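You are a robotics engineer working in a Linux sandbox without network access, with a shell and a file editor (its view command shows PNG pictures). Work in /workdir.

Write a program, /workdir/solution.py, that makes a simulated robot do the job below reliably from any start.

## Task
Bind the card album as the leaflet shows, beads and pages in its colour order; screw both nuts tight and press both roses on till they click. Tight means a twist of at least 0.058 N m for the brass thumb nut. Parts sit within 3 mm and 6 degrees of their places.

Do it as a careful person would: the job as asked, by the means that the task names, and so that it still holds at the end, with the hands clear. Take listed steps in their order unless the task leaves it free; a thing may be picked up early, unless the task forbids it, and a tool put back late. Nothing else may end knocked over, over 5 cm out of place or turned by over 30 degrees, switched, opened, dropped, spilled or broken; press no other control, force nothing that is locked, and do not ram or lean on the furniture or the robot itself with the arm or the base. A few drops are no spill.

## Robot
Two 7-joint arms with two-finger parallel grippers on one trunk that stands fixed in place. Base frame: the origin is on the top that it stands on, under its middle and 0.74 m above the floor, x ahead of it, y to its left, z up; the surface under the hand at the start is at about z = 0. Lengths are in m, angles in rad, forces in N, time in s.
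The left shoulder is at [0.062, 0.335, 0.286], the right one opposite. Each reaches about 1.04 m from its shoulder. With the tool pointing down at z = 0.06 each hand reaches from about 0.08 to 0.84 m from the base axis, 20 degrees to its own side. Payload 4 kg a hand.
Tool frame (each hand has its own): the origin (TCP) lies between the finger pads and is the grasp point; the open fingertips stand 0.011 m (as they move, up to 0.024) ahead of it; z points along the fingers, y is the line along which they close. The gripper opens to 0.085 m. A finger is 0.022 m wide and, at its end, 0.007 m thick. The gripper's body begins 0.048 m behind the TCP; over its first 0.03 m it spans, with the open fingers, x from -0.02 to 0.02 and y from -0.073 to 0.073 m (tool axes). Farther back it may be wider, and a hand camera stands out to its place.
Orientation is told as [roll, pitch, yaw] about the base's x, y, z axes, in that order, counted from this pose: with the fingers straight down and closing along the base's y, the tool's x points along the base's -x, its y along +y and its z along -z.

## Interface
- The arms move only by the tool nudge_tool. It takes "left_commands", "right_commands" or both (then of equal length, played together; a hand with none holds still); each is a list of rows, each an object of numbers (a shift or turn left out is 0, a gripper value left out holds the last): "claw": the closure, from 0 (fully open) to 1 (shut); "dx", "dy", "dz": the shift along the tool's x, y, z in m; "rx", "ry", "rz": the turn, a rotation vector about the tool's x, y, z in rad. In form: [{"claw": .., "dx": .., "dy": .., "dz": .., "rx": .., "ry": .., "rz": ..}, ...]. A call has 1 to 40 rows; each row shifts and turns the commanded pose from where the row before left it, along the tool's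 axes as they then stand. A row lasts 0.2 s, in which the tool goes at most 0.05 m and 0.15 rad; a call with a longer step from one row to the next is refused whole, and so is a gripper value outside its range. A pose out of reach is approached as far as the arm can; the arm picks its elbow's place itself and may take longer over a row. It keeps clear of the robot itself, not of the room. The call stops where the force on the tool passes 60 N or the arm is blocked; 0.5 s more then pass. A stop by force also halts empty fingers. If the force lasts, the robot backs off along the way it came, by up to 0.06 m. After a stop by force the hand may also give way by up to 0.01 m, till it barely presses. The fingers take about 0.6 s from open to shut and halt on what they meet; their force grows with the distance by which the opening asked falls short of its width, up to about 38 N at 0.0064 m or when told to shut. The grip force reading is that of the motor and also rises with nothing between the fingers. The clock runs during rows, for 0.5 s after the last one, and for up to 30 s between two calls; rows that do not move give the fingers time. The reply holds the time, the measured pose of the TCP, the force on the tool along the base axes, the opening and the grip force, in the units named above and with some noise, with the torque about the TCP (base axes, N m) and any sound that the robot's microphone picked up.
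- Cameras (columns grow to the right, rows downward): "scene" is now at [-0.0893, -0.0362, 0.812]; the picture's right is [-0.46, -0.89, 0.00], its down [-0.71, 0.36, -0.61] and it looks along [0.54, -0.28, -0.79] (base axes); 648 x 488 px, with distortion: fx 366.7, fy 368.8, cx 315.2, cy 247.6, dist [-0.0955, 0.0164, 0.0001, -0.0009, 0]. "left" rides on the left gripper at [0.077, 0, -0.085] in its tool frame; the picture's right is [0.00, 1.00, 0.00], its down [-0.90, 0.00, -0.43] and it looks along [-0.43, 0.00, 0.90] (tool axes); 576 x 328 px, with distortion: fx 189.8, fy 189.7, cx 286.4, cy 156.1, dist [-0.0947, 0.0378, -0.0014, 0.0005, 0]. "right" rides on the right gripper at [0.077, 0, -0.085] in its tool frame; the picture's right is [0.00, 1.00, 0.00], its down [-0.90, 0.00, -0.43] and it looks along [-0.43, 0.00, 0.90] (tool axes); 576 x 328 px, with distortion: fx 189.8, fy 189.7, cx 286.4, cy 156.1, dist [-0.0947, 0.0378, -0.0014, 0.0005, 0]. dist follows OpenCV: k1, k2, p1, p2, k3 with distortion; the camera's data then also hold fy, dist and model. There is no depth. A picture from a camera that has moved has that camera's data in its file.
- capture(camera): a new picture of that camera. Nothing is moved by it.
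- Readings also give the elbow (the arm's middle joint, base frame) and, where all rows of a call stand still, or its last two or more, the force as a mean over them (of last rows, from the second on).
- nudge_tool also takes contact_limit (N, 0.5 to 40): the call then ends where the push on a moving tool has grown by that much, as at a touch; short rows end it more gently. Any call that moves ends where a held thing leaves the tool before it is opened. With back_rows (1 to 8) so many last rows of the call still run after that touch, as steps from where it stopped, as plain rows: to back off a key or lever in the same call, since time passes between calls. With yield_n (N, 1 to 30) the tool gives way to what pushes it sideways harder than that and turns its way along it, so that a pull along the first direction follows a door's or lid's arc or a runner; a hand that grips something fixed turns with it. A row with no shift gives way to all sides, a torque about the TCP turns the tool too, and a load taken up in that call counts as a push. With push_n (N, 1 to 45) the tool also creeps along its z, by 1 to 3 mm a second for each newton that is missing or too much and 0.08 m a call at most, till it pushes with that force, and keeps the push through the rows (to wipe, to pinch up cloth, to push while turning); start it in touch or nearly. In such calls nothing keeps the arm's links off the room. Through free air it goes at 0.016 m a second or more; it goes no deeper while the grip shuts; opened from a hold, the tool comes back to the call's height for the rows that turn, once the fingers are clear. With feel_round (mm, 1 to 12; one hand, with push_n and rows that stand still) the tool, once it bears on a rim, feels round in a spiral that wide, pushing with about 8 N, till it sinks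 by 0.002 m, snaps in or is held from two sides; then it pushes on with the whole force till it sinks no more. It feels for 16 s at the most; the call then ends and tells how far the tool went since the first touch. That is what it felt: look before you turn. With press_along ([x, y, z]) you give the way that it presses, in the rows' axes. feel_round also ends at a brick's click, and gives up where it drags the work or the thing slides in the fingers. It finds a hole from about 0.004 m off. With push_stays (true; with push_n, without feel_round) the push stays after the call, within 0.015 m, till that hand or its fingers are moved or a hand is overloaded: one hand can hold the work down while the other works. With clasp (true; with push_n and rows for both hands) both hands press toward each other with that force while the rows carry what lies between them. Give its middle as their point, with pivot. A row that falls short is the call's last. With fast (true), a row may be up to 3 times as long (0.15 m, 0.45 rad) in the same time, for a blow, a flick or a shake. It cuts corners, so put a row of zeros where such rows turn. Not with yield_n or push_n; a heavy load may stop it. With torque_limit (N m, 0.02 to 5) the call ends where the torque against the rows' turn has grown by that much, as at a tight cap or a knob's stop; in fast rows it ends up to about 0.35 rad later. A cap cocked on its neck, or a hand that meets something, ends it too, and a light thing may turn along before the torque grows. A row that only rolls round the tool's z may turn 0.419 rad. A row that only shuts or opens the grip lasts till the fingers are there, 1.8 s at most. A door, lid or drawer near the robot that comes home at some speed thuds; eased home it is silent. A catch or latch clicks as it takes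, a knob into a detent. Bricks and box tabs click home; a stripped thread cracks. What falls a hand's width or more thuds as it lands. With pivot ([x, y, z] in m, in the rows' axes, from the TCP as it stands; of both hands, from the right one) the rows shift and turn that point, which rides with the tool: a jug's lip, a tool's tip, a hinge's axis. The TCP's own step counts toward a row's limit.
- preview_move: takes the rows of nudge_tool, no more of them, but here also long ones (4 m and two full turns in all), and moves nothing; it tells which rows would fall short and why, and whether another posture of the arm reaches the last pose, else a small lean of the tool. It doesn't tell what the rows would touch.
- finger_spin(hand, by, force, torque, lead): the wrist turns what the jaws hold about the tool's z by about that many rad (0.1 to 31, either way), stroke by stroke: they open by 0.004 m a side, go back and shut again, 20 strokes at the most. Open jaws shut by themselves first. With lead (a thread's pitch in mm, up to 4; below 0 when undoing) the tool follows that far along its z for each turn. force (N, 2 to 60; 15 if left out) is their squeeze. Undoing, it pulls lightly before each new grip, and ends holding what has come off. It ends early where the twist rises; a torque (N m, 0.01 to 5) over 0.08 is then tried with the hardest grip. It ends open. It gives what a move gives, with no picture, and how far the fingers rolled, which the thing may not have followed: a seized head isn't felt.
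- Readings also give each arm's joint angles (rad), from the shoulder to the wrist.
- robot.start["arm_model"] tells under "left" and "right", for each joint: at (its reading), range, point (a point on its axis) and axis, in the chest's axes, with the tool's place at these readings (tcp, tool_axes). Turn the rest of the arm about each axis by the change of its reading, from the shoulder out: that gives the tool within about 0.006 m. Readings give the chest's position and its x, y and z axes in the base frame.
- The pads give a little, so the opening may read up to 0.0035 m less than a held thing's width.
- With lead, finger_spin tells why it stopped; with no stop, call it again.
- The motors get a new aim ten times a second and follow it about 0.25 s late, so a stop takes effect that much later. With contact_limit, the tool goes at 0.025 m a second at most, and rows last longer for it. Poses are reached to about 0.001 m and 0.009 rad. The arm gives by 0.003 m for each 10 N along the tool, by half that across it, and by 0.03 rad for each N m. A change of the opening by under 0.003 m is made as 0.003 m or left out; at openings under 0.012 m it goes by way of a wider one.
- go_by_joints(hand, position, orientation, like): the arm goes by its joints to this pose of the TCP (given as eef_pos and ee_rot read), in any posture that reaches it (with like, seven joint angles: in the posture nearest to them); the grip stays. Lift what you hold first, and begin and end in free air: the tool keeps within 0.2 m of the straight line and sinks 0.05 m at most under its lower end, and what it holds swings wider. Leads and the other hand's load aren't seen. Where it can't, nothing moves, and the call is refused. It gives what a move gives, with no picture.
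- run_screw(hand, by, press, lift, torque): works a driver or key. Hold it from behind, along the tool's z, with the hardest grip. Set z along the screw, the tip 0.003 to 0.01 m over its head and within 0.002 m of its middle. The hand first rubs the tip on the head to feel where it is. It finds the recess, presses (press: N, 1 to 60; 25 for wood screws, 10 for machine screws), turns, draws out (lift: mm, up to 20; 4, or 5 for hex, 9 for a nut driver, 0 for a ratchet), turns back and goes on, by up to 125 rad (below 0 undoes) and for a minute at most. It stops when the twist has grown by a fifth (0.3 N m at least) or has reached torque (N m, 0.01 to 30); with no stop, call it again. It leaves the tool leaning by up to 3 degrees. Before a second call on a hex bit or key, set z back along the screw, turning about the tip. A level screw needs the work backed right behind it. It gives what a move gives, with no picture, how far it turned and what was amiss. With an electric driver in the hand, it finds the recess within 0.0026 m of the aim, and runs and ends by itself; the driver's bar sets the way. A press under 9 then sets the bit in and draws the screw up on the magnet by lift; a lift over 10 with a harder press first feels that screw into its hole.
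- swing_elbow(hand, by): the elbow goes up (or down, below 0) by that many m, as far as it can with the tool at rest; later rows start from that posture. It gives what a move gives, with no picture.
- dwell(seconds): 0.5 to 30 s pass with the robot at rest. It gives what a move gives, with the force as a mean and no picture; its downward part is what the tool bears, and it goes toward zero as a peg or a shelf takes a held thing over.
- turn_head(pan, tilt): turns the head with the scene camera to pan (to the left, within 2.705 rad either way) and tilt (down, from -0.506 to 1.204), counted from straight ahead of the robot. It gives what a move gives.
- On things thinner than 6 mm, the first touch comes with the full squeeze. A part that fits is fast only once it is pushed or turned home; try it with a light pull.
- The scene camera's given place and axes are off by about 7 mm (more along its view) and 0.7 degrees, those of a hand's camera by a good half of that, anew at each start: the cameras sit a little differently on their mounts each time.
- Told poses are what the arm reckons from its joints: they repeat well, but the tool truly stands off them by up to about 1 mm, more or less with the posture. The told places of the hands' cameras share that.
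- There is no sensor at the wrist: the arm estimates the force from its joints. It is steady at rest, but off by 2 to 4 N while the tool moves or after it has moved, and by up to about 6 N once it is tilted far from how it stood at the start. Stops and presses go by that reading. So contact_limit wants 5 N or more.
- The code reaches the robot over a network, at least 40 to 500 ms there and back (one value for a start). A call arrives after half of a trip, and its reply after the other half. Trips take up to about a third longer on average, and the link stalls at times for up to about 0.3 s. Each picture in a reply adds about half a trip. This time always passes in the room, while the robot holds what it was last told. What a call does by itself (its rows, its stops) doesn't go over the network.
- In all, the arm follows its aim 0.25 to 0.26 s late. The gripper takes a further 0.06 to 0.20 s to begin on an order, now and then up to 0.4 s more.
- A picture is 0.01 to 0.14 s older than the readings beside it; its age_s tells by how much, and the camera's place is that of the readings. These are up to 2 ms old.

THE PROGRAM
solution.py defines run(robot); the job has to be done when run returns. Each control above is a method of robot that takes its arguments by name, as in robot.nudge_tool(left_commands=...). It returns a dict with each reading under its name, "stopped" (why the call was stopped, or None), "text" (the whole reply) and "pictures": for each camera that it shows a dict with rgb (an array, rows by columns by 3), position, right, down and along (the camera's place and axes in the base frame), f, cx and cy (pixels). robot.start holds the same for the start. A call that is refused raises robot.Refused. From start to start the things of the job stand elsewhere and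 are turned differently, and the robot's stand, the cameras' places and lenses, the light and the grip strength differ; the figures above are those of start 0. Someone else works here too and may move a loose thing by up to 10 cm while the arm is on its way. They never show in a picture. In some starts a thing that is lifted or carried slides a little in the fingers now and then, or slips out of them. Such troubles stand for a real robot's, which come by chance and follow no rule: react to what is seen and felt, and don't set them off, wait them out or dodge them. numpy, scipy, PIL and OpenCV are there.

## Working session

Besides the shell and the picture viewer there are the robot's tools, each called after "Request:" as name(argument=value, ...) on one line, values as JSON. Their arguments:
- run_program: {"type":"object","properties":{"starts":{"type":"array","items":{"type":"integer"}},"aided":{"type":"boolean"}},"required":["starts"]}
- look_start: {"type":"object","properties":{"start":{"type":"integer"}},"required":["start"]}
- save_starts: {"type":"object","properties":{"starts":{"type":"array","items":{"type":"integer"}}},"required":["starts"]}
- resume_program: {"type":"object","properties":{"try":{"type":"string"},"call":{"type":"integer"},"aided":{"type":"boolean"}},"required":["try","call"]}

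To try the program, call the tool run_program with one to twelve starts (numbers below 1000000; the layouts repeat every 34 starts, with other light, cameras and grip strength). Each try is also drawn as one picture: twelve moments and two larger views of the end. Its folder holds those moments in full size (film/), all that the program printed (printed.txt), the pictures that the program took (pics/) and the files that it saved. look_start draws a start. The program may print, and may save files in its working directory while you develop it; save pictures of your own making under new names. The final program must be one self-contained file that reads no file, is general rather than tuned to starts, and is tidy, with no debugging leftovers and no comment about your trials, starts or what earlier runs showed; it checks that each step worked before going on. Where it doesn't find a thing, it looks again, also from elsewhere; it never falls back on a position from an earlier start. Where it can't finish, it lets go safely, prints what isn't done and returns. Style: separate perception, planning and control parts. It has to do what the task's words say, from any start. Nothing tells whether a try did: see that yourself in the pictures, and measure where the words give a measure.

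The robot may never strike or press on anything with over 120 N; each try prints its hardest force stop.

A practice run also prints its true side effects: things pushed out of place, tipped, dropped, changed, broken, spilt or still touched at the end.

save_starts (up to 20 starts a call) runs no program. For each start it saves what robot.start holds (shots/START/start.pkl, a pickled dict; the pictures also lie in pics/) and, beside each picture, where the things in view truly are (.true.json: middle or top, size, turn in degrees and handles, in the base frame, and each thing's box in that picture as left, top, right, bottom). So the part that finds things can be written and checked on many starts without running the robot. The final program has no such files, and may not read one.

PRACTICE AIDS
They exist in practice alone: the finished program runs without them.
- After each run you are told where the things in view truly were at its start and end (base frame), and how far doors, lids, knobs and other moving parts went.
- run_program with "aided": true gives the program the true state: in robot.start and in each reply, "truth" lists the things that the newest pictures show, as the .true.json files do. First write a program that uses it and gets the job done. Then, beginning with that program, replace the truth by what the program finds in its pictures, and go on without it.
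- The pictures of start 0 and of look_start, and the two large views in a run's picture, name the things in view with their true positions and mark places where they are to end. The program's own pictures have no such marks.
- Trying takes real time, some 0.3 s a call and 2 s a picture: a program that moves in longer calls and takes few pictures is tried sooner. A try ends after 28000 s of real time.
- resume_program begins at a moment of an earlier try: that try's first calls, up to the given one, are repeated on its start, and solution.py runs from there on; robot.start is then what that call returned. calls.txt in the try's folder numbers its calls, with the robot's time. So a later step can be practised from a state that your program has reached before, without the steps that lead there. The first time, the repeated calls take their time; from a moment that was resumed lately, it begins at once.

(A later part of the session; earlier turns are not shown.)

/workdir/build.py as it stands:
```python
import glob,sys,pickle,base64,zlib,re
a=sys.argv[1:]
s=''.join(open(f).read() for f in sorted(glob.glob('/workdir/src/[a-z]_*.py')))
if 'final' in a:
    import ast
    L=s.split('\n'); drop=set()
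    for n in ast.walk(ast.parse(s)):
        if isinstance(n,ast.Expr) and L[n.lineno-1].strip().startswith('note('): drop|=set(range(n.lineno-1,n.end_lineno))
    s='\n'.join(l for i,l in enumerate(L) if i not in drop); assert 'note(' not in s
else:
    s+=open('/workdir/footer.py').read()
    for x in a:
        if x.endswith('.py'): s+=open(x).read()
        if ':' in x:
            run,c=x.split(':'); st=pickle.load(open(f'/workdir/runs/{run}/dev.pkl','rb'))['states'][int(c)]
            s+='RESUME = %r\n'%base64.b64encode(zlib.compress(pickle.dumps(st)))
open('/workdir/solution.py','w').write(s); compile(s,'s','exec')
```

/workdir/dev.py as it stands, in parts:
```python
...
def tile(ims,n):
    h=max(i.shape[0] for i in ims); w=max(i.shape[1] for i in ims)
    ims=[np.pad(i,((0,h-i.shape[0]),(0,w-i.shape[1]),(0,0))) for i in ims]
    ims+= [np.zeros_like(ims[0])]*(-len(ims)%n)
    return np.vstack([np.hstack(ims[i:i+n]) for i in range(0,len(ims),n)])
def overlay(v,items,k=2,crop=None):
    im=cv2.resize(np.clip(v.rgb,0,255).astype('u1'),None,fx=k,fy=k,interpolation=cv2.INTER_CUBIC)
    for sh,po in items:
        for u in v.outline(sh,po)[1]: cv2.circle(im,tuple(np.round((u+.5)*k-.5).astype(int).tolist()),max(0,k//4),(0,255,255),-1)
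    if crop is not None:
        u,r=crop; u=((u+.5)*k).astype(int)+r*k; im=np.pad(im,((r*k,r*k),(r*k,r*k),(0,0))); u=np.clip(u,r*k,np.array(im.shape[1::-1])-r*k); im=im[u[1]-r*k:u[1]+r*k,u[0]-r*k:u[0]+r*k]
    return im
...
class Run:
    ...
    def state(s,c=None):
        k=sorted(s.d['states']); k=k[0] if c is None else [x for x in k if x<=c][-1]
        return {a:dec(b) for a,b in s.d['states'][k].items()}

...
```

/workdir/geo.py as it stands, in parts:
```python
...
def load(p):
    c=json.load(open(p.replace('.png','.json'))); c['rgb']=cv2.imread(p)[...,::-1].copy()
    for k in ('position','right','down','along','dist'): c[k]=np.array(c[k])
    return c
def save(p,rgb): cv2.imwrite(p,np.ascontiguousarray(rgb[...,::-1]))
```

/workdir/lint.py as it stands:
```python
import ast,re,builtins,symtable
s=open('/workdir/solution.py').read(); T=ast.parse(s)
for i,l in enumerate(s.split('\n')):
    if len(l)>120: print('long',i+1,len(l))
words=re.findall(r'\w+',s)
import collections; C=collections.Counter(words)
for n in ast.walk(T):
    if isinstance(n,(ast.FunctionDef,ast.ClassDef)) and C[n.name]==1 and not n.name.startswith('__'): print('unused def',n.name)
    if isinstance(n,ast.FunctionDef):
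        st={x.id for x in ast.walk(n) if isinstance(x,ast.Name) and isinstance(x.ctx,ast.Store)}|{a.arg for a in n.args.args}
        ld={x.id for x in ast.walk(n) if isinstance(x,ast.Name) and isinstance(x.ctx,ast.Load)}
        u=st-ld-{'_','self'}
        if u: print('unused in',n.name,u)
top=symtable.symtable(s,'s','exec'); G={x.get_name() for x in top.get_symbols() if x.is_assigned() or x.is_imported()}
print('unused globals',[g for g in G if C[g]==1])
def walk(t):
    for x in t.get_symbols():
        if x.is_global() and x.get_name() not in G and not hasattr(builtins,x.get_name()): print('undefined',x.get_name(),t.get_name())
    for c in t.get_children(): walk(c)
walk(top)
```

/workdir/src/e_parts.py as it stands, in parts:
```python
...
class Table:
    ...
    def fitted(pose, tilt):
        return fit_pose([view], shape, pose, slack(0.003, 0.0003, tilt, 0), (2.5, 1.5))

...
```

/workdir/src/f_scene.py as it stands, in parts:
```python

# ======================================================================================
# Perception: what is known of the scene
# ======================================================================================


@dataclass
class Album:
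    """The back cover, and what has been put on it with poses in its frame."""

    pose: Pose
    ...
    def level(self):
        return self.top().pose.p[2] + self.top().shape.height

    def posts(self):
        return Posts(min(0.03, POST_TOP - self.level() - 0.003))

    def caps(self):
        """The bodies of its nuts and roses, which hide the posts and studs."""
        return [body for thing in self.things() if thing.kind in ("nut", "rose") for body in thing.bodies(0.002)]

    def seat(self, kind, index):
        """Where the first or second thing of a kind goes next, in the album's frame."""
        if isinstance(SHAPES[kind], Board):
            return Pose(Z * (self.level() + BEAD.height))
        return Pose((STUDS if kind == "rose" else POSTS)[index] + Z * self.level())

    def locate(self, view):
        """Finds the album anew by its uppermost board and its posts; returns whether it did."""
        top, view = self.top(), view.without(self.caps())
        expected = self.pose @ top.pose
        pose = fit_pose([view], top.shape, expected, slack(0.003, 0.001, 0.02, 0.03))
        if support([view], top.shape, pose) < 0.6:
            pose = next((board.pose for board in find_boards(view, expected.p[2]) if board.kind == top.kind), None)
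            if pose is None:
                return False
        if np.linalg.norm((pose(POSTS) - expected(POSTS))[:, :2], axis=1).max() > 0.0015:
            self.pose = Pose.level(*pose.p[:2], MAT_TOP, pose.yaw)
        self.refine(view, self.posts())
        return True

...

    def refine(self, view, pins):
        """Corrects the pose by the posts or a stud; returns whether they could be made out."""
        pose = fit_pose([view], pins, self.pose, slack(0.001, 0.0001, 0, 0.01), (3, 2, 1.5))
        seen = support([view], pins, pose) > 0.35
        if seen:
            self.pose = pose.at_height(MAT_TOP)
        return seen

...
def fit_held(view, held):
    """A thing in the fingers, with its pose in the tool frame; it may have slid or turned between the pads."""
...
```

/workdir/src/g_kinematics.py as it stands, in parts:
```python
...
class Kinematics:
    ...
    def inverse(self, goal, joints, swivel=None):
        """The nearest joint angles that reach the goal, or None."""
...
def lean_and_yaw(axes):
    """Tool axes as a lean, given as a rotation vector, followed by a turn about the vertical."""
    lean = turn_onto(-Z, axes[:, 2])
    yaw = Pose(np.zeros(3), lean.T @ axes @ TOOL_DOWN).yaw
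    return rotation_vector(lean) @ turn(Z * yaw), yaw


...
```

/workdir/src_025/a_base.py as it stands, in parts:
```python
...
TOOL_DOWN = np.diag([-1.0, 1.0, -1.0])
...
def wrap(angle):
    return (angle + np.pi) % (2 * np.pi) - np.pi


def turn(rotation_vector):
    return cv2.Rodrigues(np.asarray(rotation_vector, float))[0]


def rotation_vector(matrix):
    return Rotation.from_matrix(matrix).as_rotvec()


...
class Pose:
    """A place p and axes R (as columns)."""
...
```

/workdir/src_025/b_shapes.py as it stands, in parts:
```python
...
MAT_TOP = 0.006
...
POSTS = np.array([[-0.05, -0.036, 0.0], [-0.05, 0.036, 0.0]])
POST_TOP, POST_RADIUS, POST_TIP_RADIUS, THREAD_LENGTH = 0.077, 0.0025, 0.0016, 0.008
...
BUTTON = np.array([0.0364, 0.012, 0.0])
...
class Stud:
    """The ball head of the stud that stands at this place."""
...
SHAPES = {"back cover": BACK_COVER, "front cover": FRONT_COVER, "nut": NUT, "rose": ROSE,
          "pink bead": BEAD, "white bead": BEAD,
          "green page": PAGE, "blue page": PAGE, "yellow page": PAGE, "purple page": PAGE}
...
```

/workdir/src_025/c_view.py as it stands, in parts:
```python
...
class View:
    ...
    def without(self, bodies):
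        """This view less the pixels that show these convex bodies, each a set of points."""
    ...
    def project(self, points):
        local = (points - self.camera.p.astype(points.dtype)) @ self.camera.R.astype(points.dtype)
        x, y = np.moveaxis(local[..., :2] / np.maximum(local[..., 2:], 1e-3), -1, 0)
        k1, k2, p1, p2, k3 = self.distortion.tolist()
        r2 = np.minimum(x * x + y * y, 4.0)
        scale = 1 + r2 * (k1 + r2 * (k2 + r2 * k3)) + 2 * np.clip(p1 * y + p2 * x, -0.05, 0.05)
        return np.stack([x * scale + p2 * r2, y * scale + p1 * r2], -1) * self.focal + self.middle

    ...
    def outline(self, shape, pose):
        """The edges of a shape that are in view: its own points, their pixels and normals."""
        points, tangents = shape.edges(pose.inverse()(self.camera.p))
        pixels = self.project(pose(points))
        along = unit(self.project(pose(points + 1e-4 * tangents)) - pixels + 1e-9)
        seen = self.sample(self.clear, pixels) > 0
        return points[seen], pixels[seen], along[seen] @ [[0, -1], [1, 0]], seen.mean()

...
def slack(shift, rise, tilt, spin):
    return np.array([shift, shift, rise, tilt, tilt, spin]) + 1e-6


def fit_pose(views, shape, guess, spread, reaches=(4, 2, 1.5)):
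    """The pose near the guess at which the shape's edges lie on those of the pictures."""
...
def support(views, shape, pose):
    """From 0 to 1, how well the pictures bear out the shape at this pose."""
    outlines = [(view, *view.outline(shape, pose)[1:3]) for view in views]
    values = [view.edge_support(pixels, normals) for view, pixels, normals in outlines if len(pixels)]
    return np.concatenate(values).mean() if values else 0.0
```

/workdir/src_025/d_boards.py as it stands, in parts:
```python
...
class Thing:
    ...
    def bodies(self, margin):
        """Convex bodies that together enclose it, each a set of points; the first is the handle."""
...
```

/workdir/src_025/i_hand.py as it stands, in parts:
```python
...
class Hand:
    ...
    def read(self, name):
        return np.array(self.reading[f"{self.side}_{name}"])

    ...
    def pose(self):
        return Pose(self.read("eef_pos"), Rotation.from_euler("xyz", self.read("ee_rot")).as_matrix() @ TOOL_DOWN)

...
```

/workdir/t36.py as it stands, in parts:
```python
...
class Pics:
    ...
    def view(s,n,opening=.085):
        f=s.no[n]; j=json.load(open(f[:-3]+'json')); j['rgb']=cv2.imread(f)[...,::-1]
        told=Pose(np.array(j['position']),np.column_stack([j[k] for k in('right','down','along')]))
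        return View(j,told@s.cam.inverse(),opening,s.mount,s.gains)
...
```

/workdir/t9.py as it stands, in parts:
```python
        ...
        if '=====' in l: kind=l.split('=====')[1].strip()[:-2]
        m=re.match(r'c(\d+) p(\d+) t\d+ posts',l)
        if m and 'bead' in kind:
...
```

View /workdir/o.png

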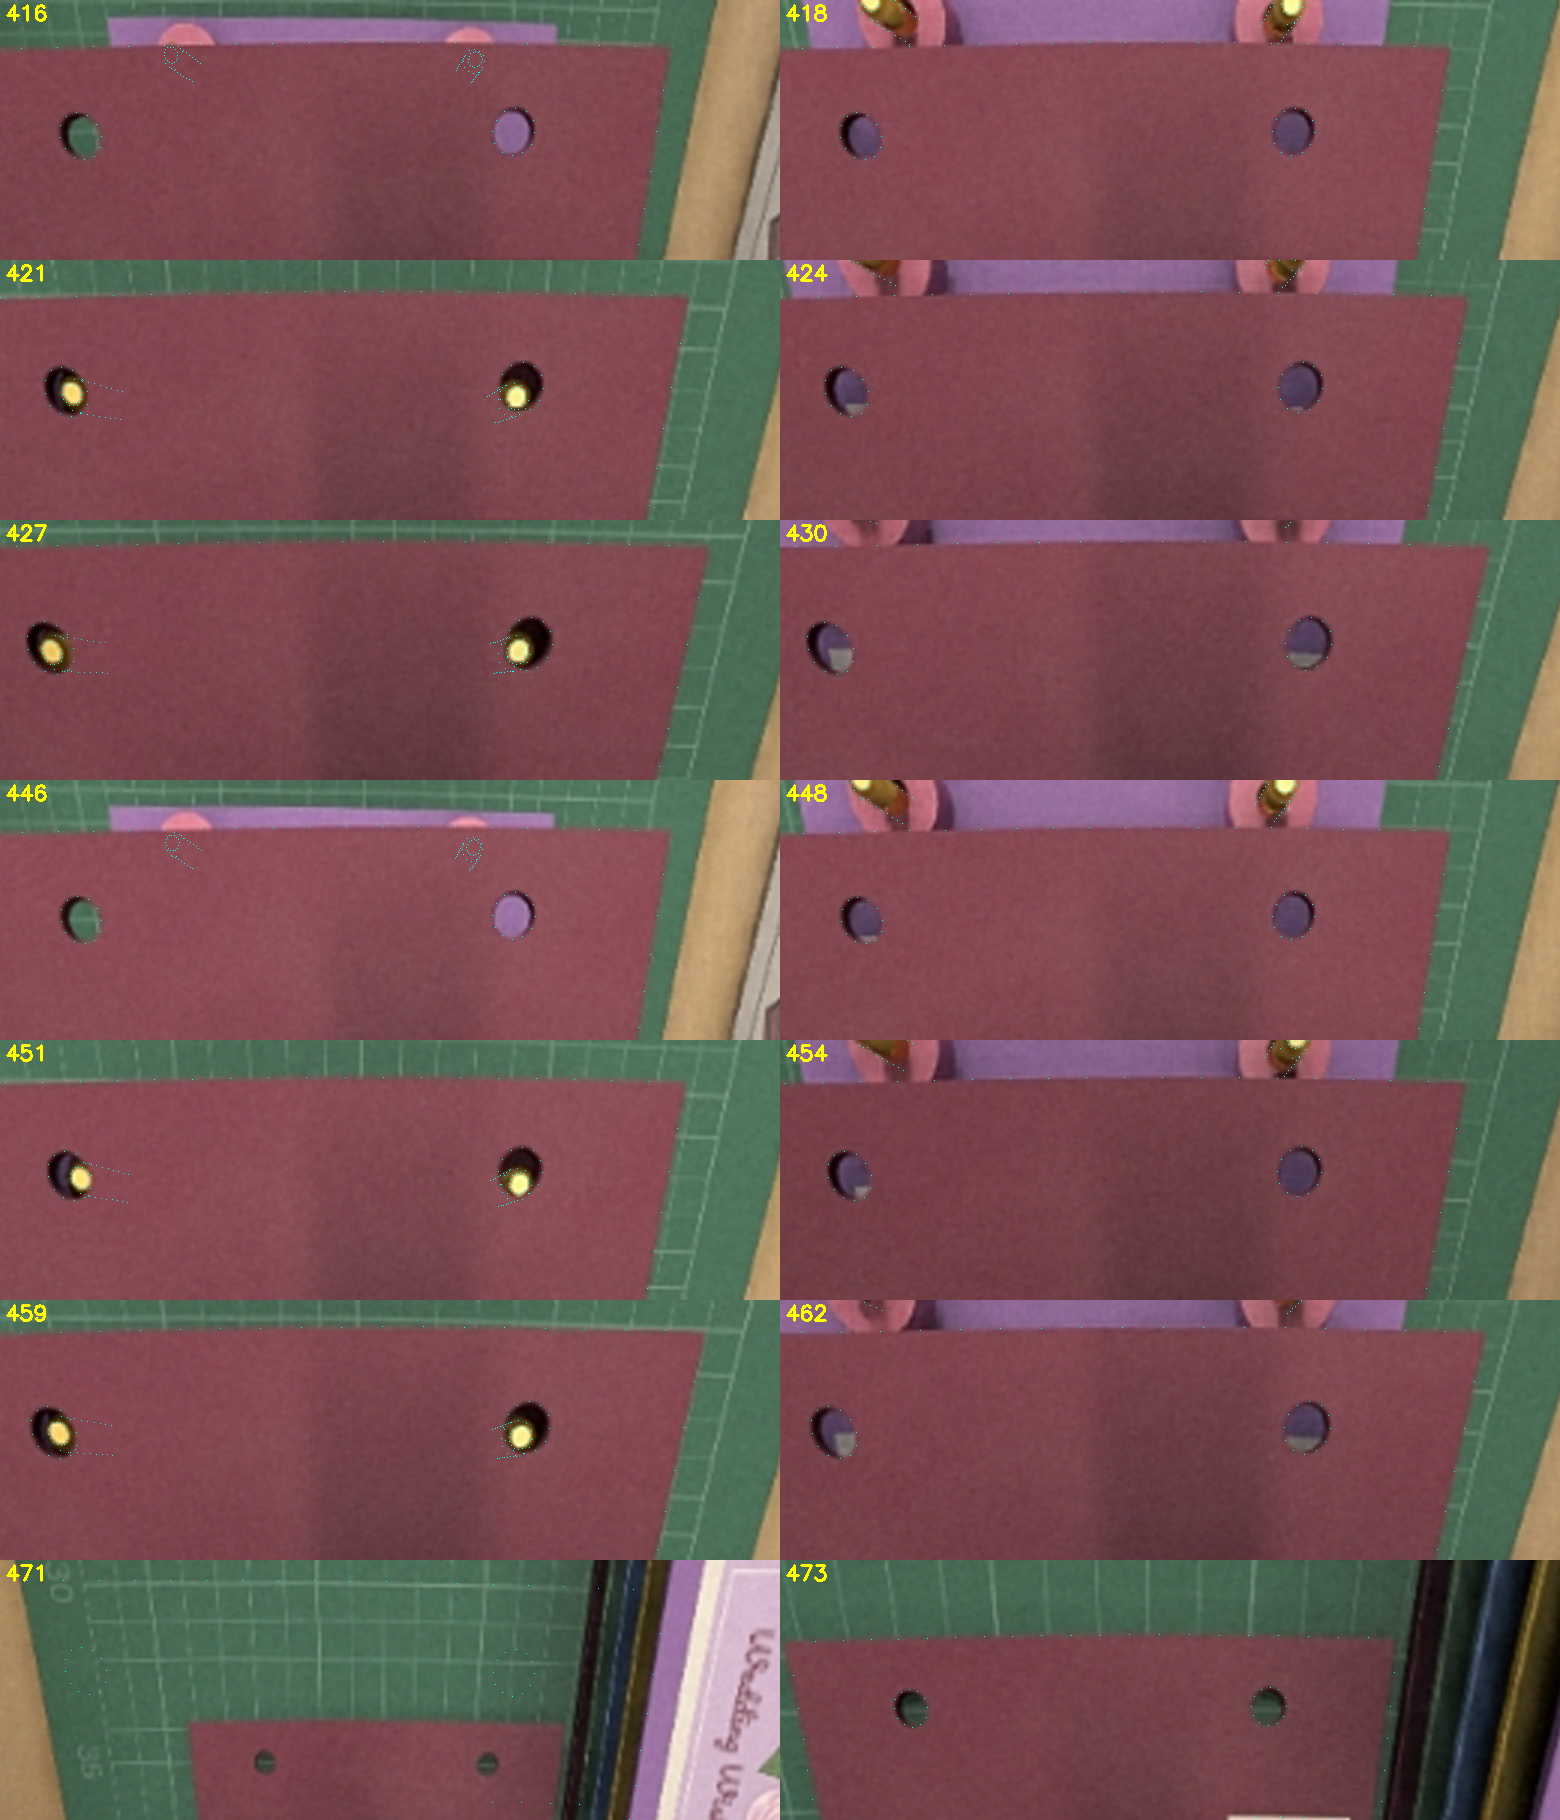

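```bash
cd /workdir; grep -c "missed the tips\|caught on" runs/02[0245]_*/notes.txt | grep -v ':0'; cat > t37.py <<'E'
from dev import *
import re
rows=[]
for d in sorted(glob.glob('runs/02[0245]_*')):
    if not os.path.exists(d+'/dev.pkl'): continue
    log={l[0]:l for l in pickle.load(open(d+'/dev.pkl','rb'))['log']}
    L=open(d+'/notes.txt').read().split('\n'); kind=None
    for i,l in enumerate(L):
        if '=====' in l: kind=l.split('===== ')[1]
        m=re.match(r'c(\d+) p\d+ t\d+ lined up \[(.*?)\] \[(.*?)\]',l)
        if m and ('page' in kind or 'cover' in kind):
            c=int(m.group(1)); e=np.array(m.group(2).split(),float); r=np.array(m.group(3).split(),float)
            def po(c): 
                x=log[c][3]; return Pose(np.array(x['right_eef_pos']),Rotation.from_euler('xyz',x['right_ee_rot']).as_matrix()@TOOL_DOWN)
            a,b=po(c),po(c+1); dr=rotation_vector(b.R@a.R.T)*1e3; dp=(b.p-a.p)*1e3
            miss=any('missed' in x for x in L[i+1:i+5])
            # errors at the two holes, in tool axes
            holes=np.array([[.0864,-.048,.03],[.0864,.024,.03]])
            g=Pose(a.p-e/1e3,turn(-r/1e3)@a.R)
            ea,eb=[((x(holes)-g(holes))*1e3)[:,:2] for x in (a,b)]
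            rows.append((d[5:],kind,miss,np.linalg.norm(ea,axis=1).max(),np.linalg.norm(eb,axis=1).max(),r[2],dr[2],*(dp@a.R)[:2],*((eb.mean(0)@a.R[:2,:2]))))
A=np.array([r[2:] for r in rows],float); print(len(A),A[:,0].sum())
print('before',np.percentile(A[:,1],[50,90,99]),'after',np.percentile(A[A[:,0]==0,2],[50,75,90,99]))
print('yaw err',np.percentile(np.abs(A[:,3]),[50,90,99]),'yaw change',np.percentile(np.abs(A[:,4]),[50,90,99]),'shift mean/std',A[:,5:7].mean(0),A[:,5:7].std(0),'after',A[:,7:].mean(0),A[:,7:].std(0))
for r in rows:
    if r[2]: print(r[0],r[1],np.round(r[3:],1))
E
python t37.py
```

```text
runs/020_start411/notes.txt:1
runs/020_start422/notes.txt:1
runs/022_start482/notes.txt:3
runs/022_start486/notes.txt:1Traceback (most recent call last):
  File "/workdir/t37.py", line 9, in <module>
    if '=====' in l: kind=l.split('===== ')[1]
                          ~~~~~~~~~~~~~~~~~^^^
IndexError: list index out of range
```

```bash
cd /workdir; sed -i "s/kind=l.split('===== ')\[1\]/kind=l.split('=====')[1]/" t37.py; python t37.py; grep -B6 -A3 "missed the tips\|caught on" runs/022_start482/notes.txt | cut -c1-170 | head -50
```

```text
141 1.0
before [0.4612 0.6629 0.7251] after [0.5135 0.7003 0.8776 1.1861]
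yaw err [2.41  5.46  7.286] yaw change [0.     1.998  2.0054] shift mean/std [-0.1595  0.1822] [0.3748 0.3683] after [-0.0849  0.1008] [0.3662 0.3667]
020_start422  front cover 0 [ 0.5  0.4 -0.3 -0.  -0.9  0.1 -0.4  0.1]
c95 p27 t177 flank [ 0.01 -0.07]
c97 p27 t180 gripped 0.017 [-0.34 -0.   25.29] [-0.34 -0.61 25.29]
c100 p28 t184 held [-1.02  0.4   5.8 ] [ 3.15 50.11 -0.09] 0.538
c100 p28 t184 posts 0.624 True
c101 p28 t185 lined up [-0.0104 -0.5514  0.014 ] [-1.14 -1.9  -5.91]
c104 p28 t193   stop: nudge_tool stopped in row 2 (right hand): the force on the tool changed by as muc [0.5073, -0.1859, 0.1092] [-0.9, -0.3, 2.8]
c104 p28 t193 caught on the step [ 0.69  0.65 -4.79]
c107 p29 t195 held [-0.2123  0.1798 -0.2793] [-0. -0.  0.] 0.489
c107 p29 t195 posts 0.666 True
c110 p29 t199 lined up [ 0.3893 -0.5685  0.2041] [1.79 6.12 6.19]
c111 p29 t201   stop: nudge_tool stopped in row 3 (right hand): the force on the tool changed by as muc [0.5076, -0.1857, 0.1092] [-1.7, -0.3, 1.3]
c113 p29 t207   stop: nudge_tool stopped in row 2 (right hand): the force on the tool changed by as muc [0.5085, -0.1855, 0.1091] [-0.8, -0.9, 1.4]
c113 p29 t207 caught on the step [ 1.49  0.83 -4.6 ]
c116 p30 t210 held [0.2132 0.4145 0.1452] [ 0. -0. -0.] 0.463
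c116 p30 t210 posts 0.656 True
c117 p30 t211 lined up [-0.1156 -0.6742  0.0497] [ 3.83  3.13 -2.04]
c120 p30 t219   stop: nudge_tool stopped in row 3 (right hand): the force on the tool changed by as muc [0.5063, -0.187, 0.1047] [-1.5, 0.7, 1.9]
c121 p30 t220   stop: nudge_tool stopped in row 2 (right hand): the force on the tool changed by as muc [0.5072, -0.1868, 0.1048] [-0.8, 0.2, 1.4]
c121 p30 t220 caught on the step [-0.12 -0.27 -9.05]
c128 p31 t231 album True [1.19 0.49 0.  ] 0.142 0.802
c130 p32 t233 examined white bead [ 0.4636 -0.1868  0.006 ] 0.000 0.942
c132 p33 t236 hover [ 0.465   0.2082 -0.0036] 0.927 1.000
```

```bash
cd /workdir; cat > t38.py <<'E'
from t36 import *
import re
Y_=[]
for d in sorted(glob.glob('runs/0[12]*/notes.txt')):
    r=[np.array(m.split(),float) for m in re.findall(r'lined up \[.*?\] \[(.*?)\]',open(d).read())]
    if r: Y_.append((np.abs(np.array(r)[:,2]).max(),np.mean(np.array(r)[:,2]).round(1),d[5:17]))
print(sorted(Y_)[-8:],len(Y_))
p=Pics('028_start631')
b=next(b for b in p.boards if b.kind=='back cover'); A=Album(Pose.level(*b.pose.p[:2],MAT_TOP,b.pose.yaw))
steps=[(k,i) for k in ['pink bead','green page','white bead','blue page','pink bead','yellow page','white bead','purple page','pink bead'] for i in range(1 if 'page' in k else 2)]
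idx=[9, 13, 19, 28, 32, 37, 46, 50, 54, 61, 65, 71, 80, 84, 90, 99, 108]
for j,i in enumerate(idx):
    if 0<j<=len(steps): k,n=steps[j-1]; A.fitted.append(Thing(k,A.seat(k,n)))
    v=p.view(p.ns[i]); before=A.pose.yaw; ok=A.locate(v)
    top=A.top(); f=fit_pose([v],top.shape,A.pose@top.pose,slack(.003,.001,.02,.03))
    print(p.ns[i],ok,'tool yaw - aimed %.1f'%(1e3*wrap(lean_and_yaw(v.tool.R)[1]-before)),'album %.1f'%(A.pose.yaw*1e3),'top board %.1f'%(f.yaw*1e3))
for n in (416,418,421,424,427,430,446,448,451,454,459,478,480,483,485): print(n,'%.1f'%(1e3*lean_and_yaw(p.view(n).tool.R)[1]),end='; ')
E
python t38.py
```

```text
[(np.float64(8.31), np.float64(1.1), '025_start551'), (np.float64(8.5), np.float64(-0.6), '025_start548'), (np.float64(8.7), np.float64(-0.4), '012_start117'), (np.float64(8.76), np.float64(1.4), '019_start359'), (np.float64(9.14), np.float64(0.5), '022_start476'), (np.float64(9.48), np.float64(0.1), '025_start576'), (np.float64(10.09), np.float64(-0.4), '020_start430'), (np.float64(11.9), np.float64(-2.8), '019_start342')] 93
29 True tool yaw - aimed 2.2 album -4.4 top board -5.2
54 True tool yaw - aimed 3.6 album -3.2 top board -2.4
83 True tool yaw - aimed -0.1 album 1.2 top board -0.0
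122 True tool yaw - aimed 6.4 album 1.5 top board 9.9
142 True tool yaw - aimed 1.1 album 0.7 top board 9.0
166 True tool yaw - aimed -0.4 album 1.9 top board 12.8
205 True tool yaw - aimed 2.2 album 5.1 top board 5.2
225 True tool yaw - aimed -1.4 album 5.1 top board 4.3
244 True tool yaw - aimed 1.5 album 3.9 top board 3.2
268 True tool yaw - aimed -2.3 album 1.6 top board 0.9
288 True tool yaw - aimed 2.0 album 5.2 top board 3.1
319 True tool yaw - aimed -2.1 album 5.6 top board 3.6
356 True tool yaw - aimed -7.1 album 3.3 top board 3.0
376 True tool yaw - aimed -4.7 album -0.8 top board -0.6
406 True tool yaw - aimed 1.4 album 4.4 top board -5.8
436 True tool yaw - aimed 2.6 album -2.1 top board -6.3
468 True tool yaw - aimed 13.2 album -4.3 top board -3.4
416 7.8; 418 -1.0; 421 4.9; 424 7.0; 427 -2.2; 430 6.9; 446 9.7; 448 1.0; 451 8.7; 454 16.7; 459 6.6; 478 6.7; 480 7.2; 483 7.0; 485 6.8; 
```

```bash
cd /workdir; cat > t39.py <<'E'
from t36 import *
p=Pics('028_start631')
b=next(b for b in p.boards if b.kind=='back cover'); A=Album(Pose.level(*b.pose.p[:2],MAT_TOP,b.pose.yaw))
for k in ['pink bead','green page','white bead','blue page','pink bead','yellow page','white bead','purple page','pink bead']:
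    for i in range(1 if 'page' in k else 2): A.fitted.append(Thing(k,A.seat(k,i)))
A.locate(p.view(406)); base=A.pose; ims=[]
R=TOOL_DOWN; H=Thing('front cover',Pose(np.array([0,0,.0245])-R@BUTTON+R@Z*-.0035,R))
for n in (406,418,424,436,448):
    v=p.view(n,.085 if n in (406,436) else .02)
    if n not in (406,436): H=fit_held(v,fit_held(v,H)); v=v.without(Thing(H.kind,v.tool@H.pose).bodies(.0005))
    out=[]
    for dy in (-.015,0,.015):
        m=Pose(POSTS.mean(0)); A.pose=base@m@Pose.level(0,0,0,dy)@m.inverse(); A.refine(v,A.posts()); y1=A.pose.yaw; s1=support([v],A.posts(),A.pose)
        if dy>=0:
            for q in POSTS: ims.append(overlay(v,[(A.posts(),A.pose)],9,(v.project(A.pose(q+Z*POST_TOP)[None])[0],16)))
        A.refine(v,A.posts()); A.refine(v,A.posts()); out.append('%.1f (%.2f) ->%.1f'%(y1*1e3,s1,A.pose.yaw*1e3))
    print(n,out,len(v.outline(A.posts(),A.pose)[0]))
save('o.png',tile(ims,4))
E
python t39.py
```

```text
406 ['-9.0 (0.66) ->-7.7', '-7.7 (0.66) ->-7.7', '6.6 (0.60) ->6.5'] 81
418 ['-11.4 (0.65) ->-10.7', '-10.7 (0.65) ->-10.7', '8.7 (0.57) ->16.4'] 40
424 ['-13.7 (0.43) ->-12.0', '-10.3 (0.46) ->-11.7', '6.9 (0.37) ->6.2'] 16
436 ['-7.9 (0.68) ->-5.7', '-6.6 (0.68) ->-5.8', '-4.2 (0.67) ->-5.7'] 81
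448 ['-10.2 (0.64) ->-8.6', '-8.2 (0.64) ->-8.3', '-6.8 (0.63) ->-8.6'] 51
```

View /workdir/o.png

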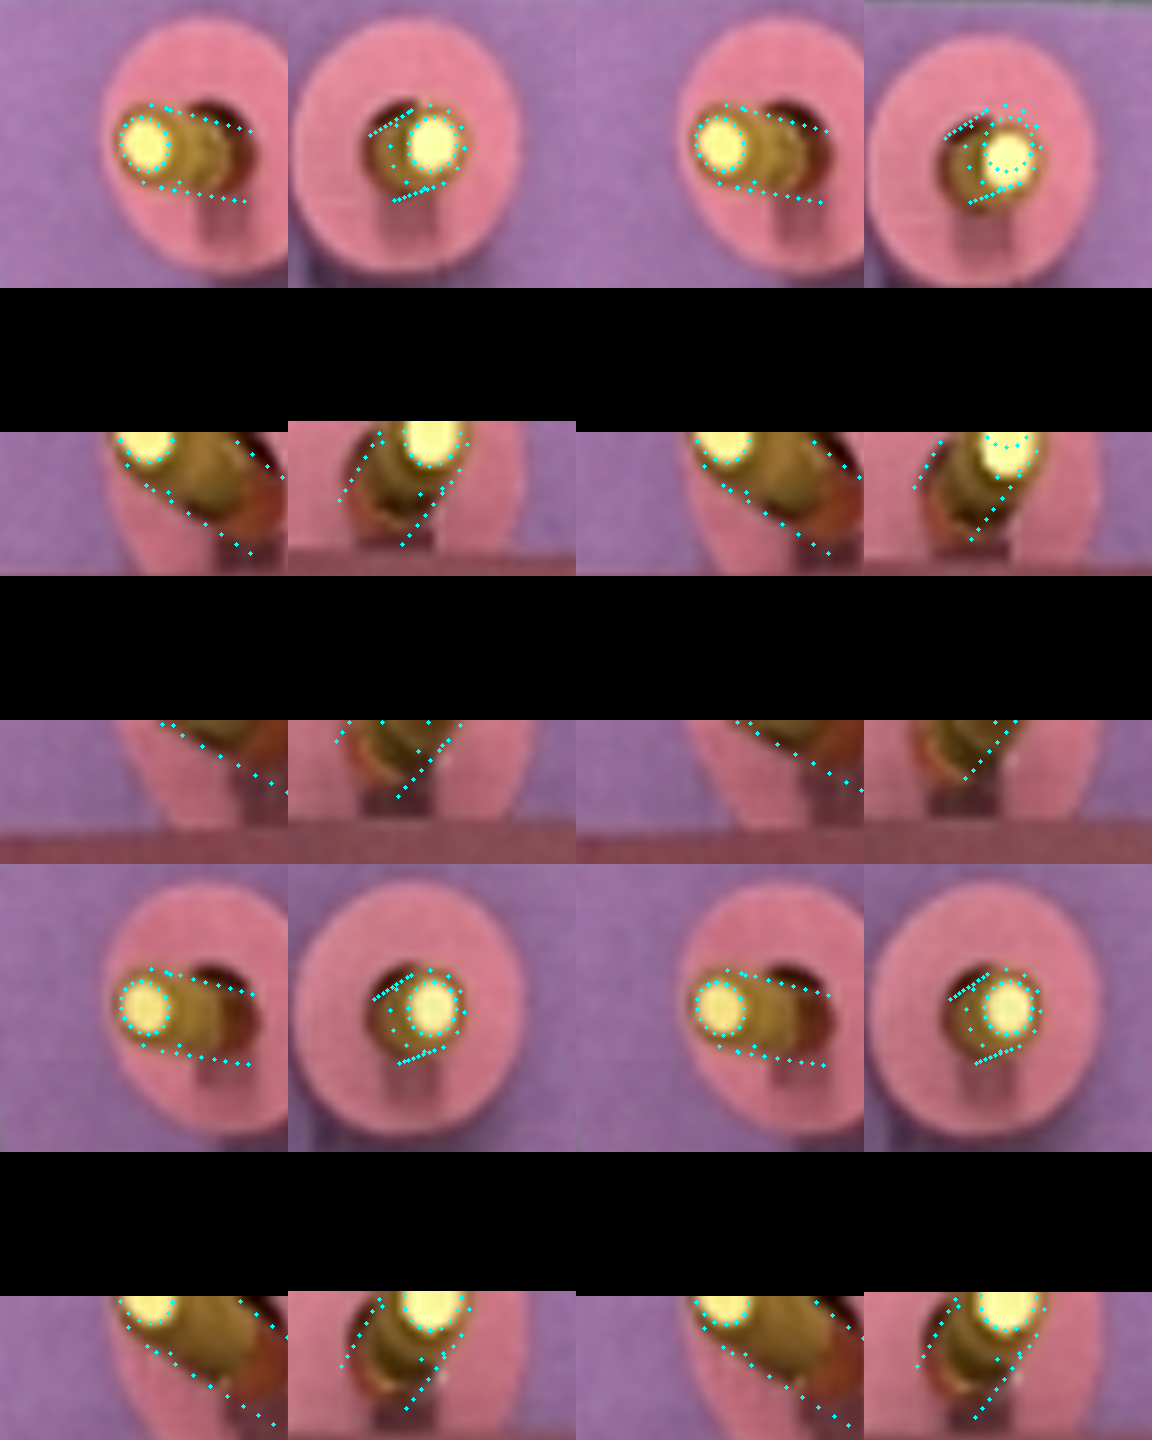

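```bash
cd /workdir; cat > t40.py <<'E'
from dev import *
import re
spine=Pose(POSTS.mean(0))
G=[spine@Pose.level(x,y,0,a)@spine.inverse() for x,y,a in [(0,0,0),(0,0,.014),(0,0,-.014),(.0007,0,0),(-.0007,0,0),(0,.0007,0),(0,-.0007,0)]]
def single(v,pins,p): return fit_pose([v],pins,p,slack(.001,.0001,0,.01),(3,2,1.5))
def multi(v,pins,p): return max((single(v,pins,p@g) for g in G),key=lambda q:support([v],pins,q))
def dist(a,b): return np.linalg.norm((a(POSTS)-b(POSTS))[:,:2],axis=1).max()*1e3
rng=np.random.default_rng(0); ims=[]; S=[]; t0=time.time()
for d in sorted(glob.glob('runs/02[25]_*/dev.pkl')):
    r=Run(d.split('/')[1]); ks=sorted(r.d['states']); prev=None
    for k in ks[:17]:
        st=r.state(k); A=st['scene'].album
        if any(t.kind=='nut' for t in A.fitted) or st['pics']<1: continue
        v=r.view(st['pics']-1); pins=A.posts()
        if support([v],pins,A.pose)<.35: continue
        m=multi(v,pins,A.pose); ref=multi(v,pins,m)
        g=ref@spine@Pose.level(*rng.normal(0,.0005,2),0,rng.normal(0,.01))@spine.inverse()
        S.append((dist(m,A.pose),dist(single(v,pins,g),ref),dist(multi(v,pins,g),ref)))
        if S[-1][0]>.4 or S[-1][2]>.4:
            a,b=(A.pose,m) if S[-1][0]>.4 else (ref,multi(v,pins,g))
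            print(d[5:17],k,len(A.fitted),np.round(S[-1],2),round(support([v],pins,a),2),round(support([v],pins,b),2),flush=True)
            q=POSTS[np.linalg.norm(a(POSTS)-b(POSTS),axis=1).argmax()]
            ims+=[overlay(v,[(pins,x)],7,(v.project(a(q+Z*POST_TOP)[None])[0],14)) for x in (a,b)]
S=np.array(S); print(len(S),(S>.4).sum(0),np.percentile(S,[50,90,99],axis=0),time.time()-t0)
if ims: save('o.png',tile(ims[:48],8))
E
timeout 570 python t40.py
```

```text
022_start480 298 5 [1.02 1.38 0.67] 0.92 0.93
022_start482 380 13 [0.18 0.23 0.59] 0.6 0.6
025_start548 402 14 [0.11 2.39 0.57] 0.65 0.61
025_start558 335 14 [0.74 0.03 0.04] 0.58 0.66
025_start576 274 11 [0.16 0.29 0.41] 0.66 0.66
025_start577 374 14 [0.89 0.96 0.34] 0.57 0.63
025_start577 395 15 [0.97 0.02 0.02] 0.76 0.85
305 [ 4 20  4] [[0.0505 0.0578 0.0395]
 [0.1533 0.2223 0.143 ]
 [0.7293 1.267  0.4074]] 122.59555435180664
```

View /workdir/o.png

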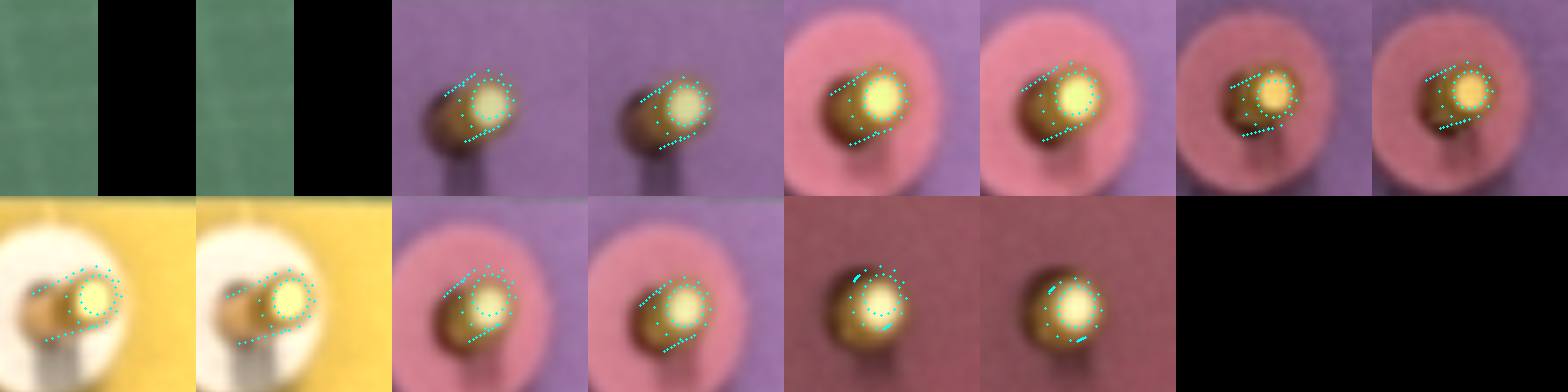

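```bash
cd /workdir; cat > t41.py <<'E'
from dev import *
import re
src=open('t40.py').read(); exec(src[src.index('spine='):src.index('rng=')])
def multi(v,pins,p,bonus=.02):
    F=[single(v,pins,p@g) for g in G]; return max(F,key=lambda q:support([v],pins,q)+bonus*(q is F[0]))
ims=[]; S=[]
for d in sorted(glob.glob('runs/02[25]_*/dev.pkl')):
    r=Run(d.split('/')[1]); kind=None; first=False
    for l in open(d[:-7]+'notes.txt'):
        m=re.match(r'c(\d+) p(\d+) t\d+ ===== (.*) (\d)',l)
        if m: kind,index=m.group(3),int(m.group(4)); st=r.state(int(m.group(1))); first=True
        m=re.match(r'c(\d+) p(\d+) t\d+ gripped \S+ \[(.*?)\]',l)
        if m: hp=np.array(m.group(3).split(),float)/1e3
        m=re.match(r'c(\d+) p(\d+) t\d+ posts',l)
        if m and first:
            first=False; A=st['scene'].album; v=r.view(int(m.group(2))); board=isinstance(SHAPES[kind],Board)
            R=v.tool.R.T@A.pose.R if board else TOOL_DOWN
            H=fit_held(v,Thing(kind,Pose(hp,R)))
            v=v.without(Thing(kind,v.tool@H.pose).bodies(.0005)+A.caps()); seat=A.seat(kind,index)
            pins=Stud(seat.p) if kind=='rose' else A.posts(); pts=POSTS if board else seat.p[None]*[1,1,0]
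            a,b=single(v,pins,A.pose),multi(v,pins,A.pose)
            e=lambda a,b: np.linalg.norm((a(pts)-b(pts))[:,:2],axis=1)*1e3
            S.append((kind=='rose',board,e(a,b).max(),e(a,A.pose).max(),e(b,A.pose).max()))
            if S[-1][2]>.35:
                print(d[5:17],m.group(2),kind,np.round(S[-1][2:],2),round(support([v],pins,a),2),round(support([v],pins,b),2),len(v.outline(pins,a)[0]),flush=True)
                q=pts[e(a,b).argmax()]+Z*(seat.p[2]+.005 if kind=='rose' else POST_TOP)
                ims+=[overlay(v,[(pins,x)],7,(v.project(a(q)[None])[0],14)) for x in (a,b)]
S=np.array(S,float); print(len(S),S[:,0].sum(),S[:,1].sum(),np.percentile(S[:,2:],[50,90,99],axis=0))
if ims: save('o.png',tile(ims[:48],8))
E
timeout 570 python t41.py
```

```text
022_start482 113 nut [0.89 0.44 0.66] 0.55 0.59 74
022_start483 22 green page [0.79 0.7  0.22] 0.49 0.62 35
022_start484 22 green page [0.69 0.41 0.33] 0.55 0.64 27
022_start484 88 front cover [0.82 0.26 0.85] 0.44 0.48 13
022_start485 42 blue page [0.4  0.18 0.41] 0.65 0.7 38
022_start486 72 purple page [0.94 0.59 1.13] 0.63 0.71 32
022_start486 92 front cover [1.   0.31 1.19] 0.53 0.58 33
022_start492 22 green page [0.57 0.55 0.75] 0.56 0.59 36
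022_start492 39 blue page [0.82 0.46 0.57] 0.61 0.66 37
022_start492 54 yellow page [0.68 0.16 0.62] 0.69 0.75 22
022_start492 73 purple page [0.98 0.36 0.71] 0.68 0.73 30
022_start492 90 front cover [0.79 0.46 0.57] 0.41 0.49 32
022_start493 70 white bead [0.82 0.42 0.4 ] 0.46 0.49 72
025_start548 56 yellow page [0.69 0.22 0.62] 0.77 0.8 22
025_start548 79 purple page [0.7  0.22 0.74] 0.66 0.71 22
025_start548 98 front cover [0.54 0.38 0.81] 0.54 0.57 23
025_start564 22 green page [0.47 0.3  0.32] 0.6 0.66 39
025_start574 37 blue page [0.58 0.26 0.5 ] 0.7 0.74 47
025_start577 43 blue page [0.65 0.06 0.67] 0.55 0.61 19
025_start577 58 yellow page [0.61 0.28 0.68] 0.7 0.8 22
025_start577 75 purple page [0.46 0.33 0.58] 0.71 0.75 24
025_start577 94 front cover [0.72 0.26 0.82] 0.51 0.59 21
356 36.0 94.0 [[0.     0.3029 0.317 ]
 [0.113  0.5934 0.6529]
 [0.8518 1.0389 1.0625]]
```

View /workdir/o.png

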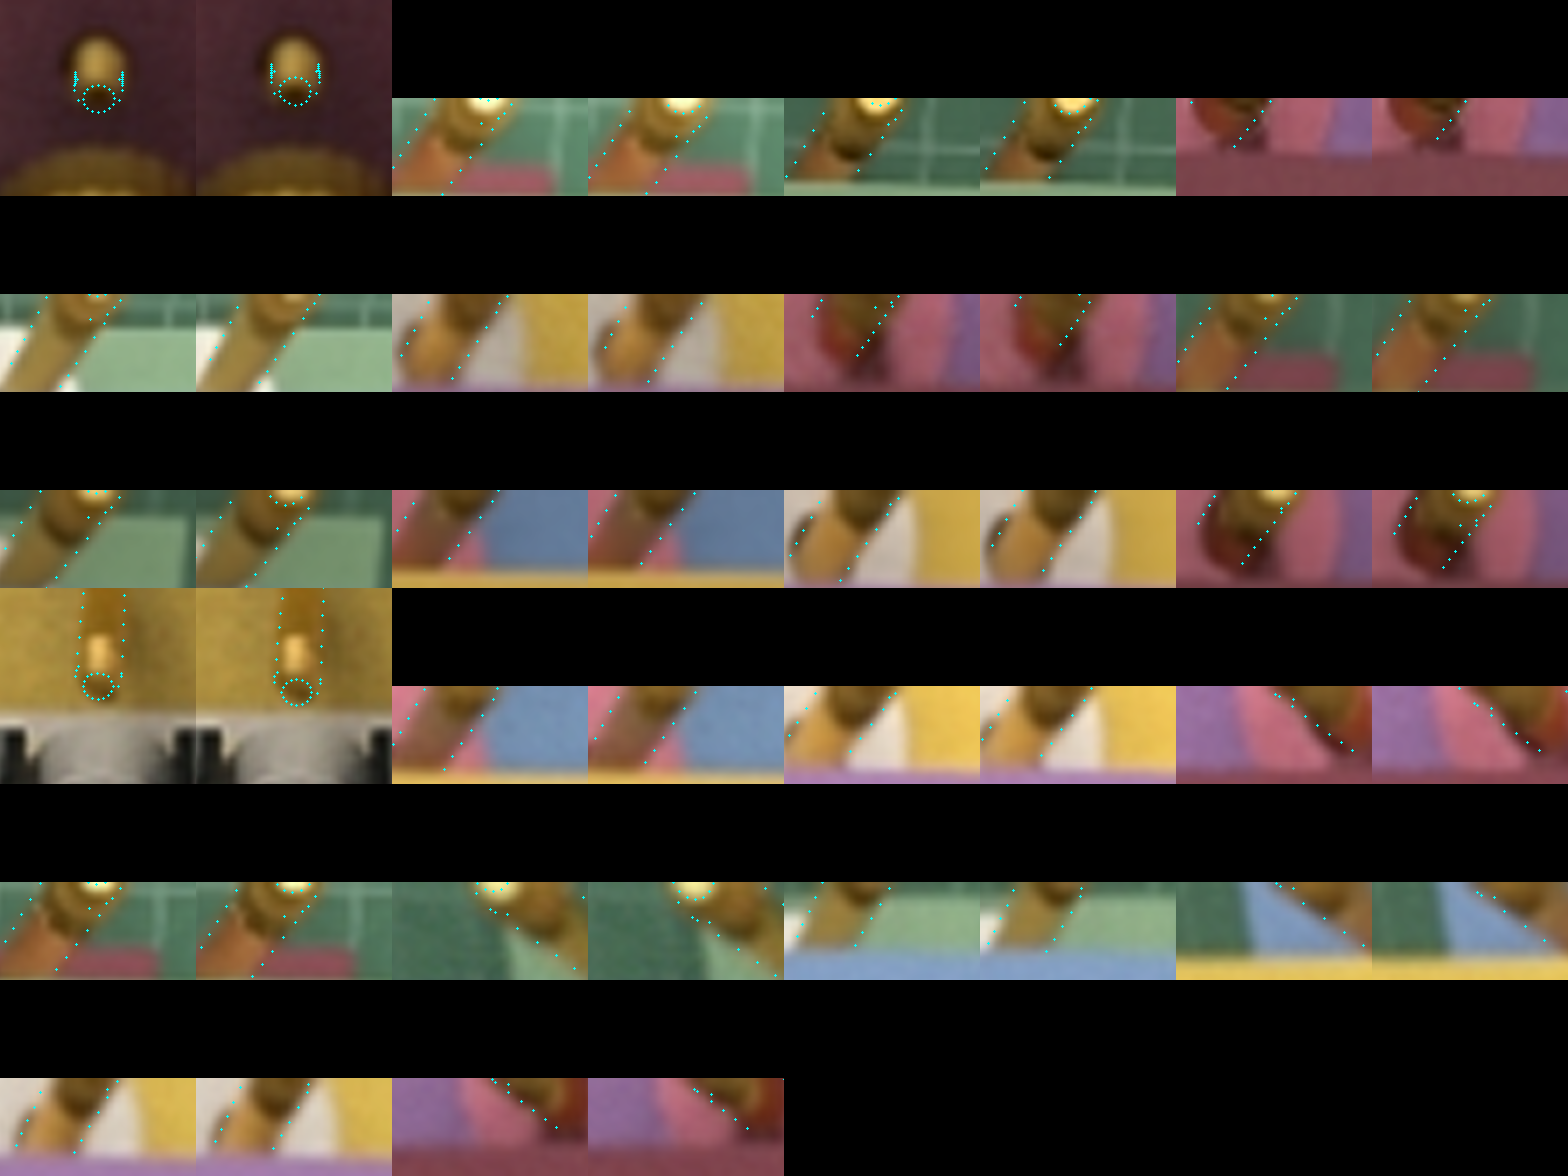

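```bash
cd /workdir; rm -rf src_028; cp -r src src_028; python - <<'E'
p='src/f_scene.py'; s=open(p).read()
s=s.replace('''# ======================================================================================


@dataclass
class Album:''','''# ======================================================================================

# Small shifts and turns of the album about the middle of its spine; a post's close edges are easily confused.
NUDGES = [Pose(POSTS.mean(0)) @ Pose.level(*nudge) @ Pose(-POSTS.mean(0))
          for nudge in np.vstack([np.eye(4), -np.eye(4)]) * [0.0007, 0.0007, 0.0, 0.014] if nudge.any()]


@dataclass
class Album:''')
s=s.replace('''        self.refine(view, self.posts())
''','''        self.refine(view, self.posts(), [] if self.caps() else NUDGES)
''')
s=s.replace('''    def refine(self, view, pins):
        """Corrects the pose by the posts or a stud; returns whether they could be made out."""
        pose = fit_pose([view], pins, self.pose, slack(0.001, 0.0001, 0, 0.01), (3, 2, 1.5))
''','''    def refine(self, view, pins, nudges=()):
        """Corrects the pose by the posts or a stud, also from nudged guesses; returns whether they were made out."""
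        poses = [fit_pose([view], pins, guess, slack(0.001, 0.0001, 0, 0.01), (3, 2, 1.5))
                 for guess in [self.pose] + [self.pose @ nudge for nudge in nudges]]
        pose = max(poses, key=lambda pose: support([view], pins, pose) + 0.02 * (pose is poses[0]))
''')
open(p,'w').write(s)
E
diff -r src src_028; python t38.py | tail -18 | head -17; python build.py exp12.py; timeout 200 python mock.py | grep -c . ; timeout 200 python mock.py | grep done; python build.py final; python lint.py; diff solution.py /tmp/final_028.py | wc -l
```

```text
diff -r src/f_scene.py src_028/f_scene.py
7,10d6
< # Small shifts and turns of the album about the middle of its spine; a post's close edges are easily confused.
< NUDGES = [Pose(POSTS.mean(0)) @ Pose.level(*nudge) @ Pose(-POSTS.mean(0))
<           for nudge in np.vstack([np.eye(4), -np.eye(4)]) * [0.0007, 0.0007, 0.0, 0.014] if nudge.any()]
< 
54c50
<         self.refine(view, self.posts(), [] if self.caps() else NUDGES)
---
>         self.refine(view, self.posts())
67,71c63,65
<     def refine(self, view, pins, nudges=()):
<         """Corrects the pose by the posts or a stud, also from nudged guesses; returns whether they were made out."""
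<         poses = [fit_pose([view], pins, guess, slack(0.001, 0.0001, 0, 0.01), (3, 2, 1.5))
<                  for guess in [self.pose] + [self.pose @ nudge for nudge in nudges]]
<         pose = max(poses, key=lambda pose: support([view], pins, pose) + 0.02 * (pose is poses[0]))
---
>     def refine(self, view, pins):
>         """Corrects the pose by the posts or a stud; returns whether they could be made out."""
>         pose = fit_pose([view], pins, self.pose, slack(0.001, 0.0001, 0, 0.01), (3, 2, 1.5))
29 True tool yaw - aimed 2.2 album -4.4 top board -5.2
54 True tool yaw - aimed 3.6 album -3.2 top board -2.4
83 True tool yaw - aimed -0.1 album 1.2 top board -0.0
122 True tool yaw - aimed 6.4 album 1.5 top board 9.9
142 True tool yaw - aimed 1.1 album 0.7 top board 9.0
166 True tool yaw - aimed -0.4 album 1.9 top board 12.8
205 True tool yaw - aimed 2.2 album 5.1 top board 5.2
225 True tool yaw - aimed -1.4 album 5.1 top board 4.3
244 True tool yaw - aimed 1.5 album 3.9 top board 3.2
268 True tool yaw - aimed -2.3 album 1.6 top board 0.9
288 True tool yaw - aimed 2.0 album 5.2 top board 3.1
319 True tool yaw - aimed -2.1 album 5.6 top board 3.6
356 True tool yaw - aimed -7.1 album 3.3 top board 3.0
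376 True tool yaw - aimed -4.7 album -0.8 top board -0.6
406 True tool yaw - aimed 1.4 album -7.5 top board -5.9
436 True tool yaw - aimed 14.5 album -6.2 top board -6.3
468 True tool yaw - aimed 17.3 album -4.8 top board -3.5
16
done 98
unused in square_candidates {'score'}
unused globals []
undefined self top
undefined boards top
undefined thing top
19
```

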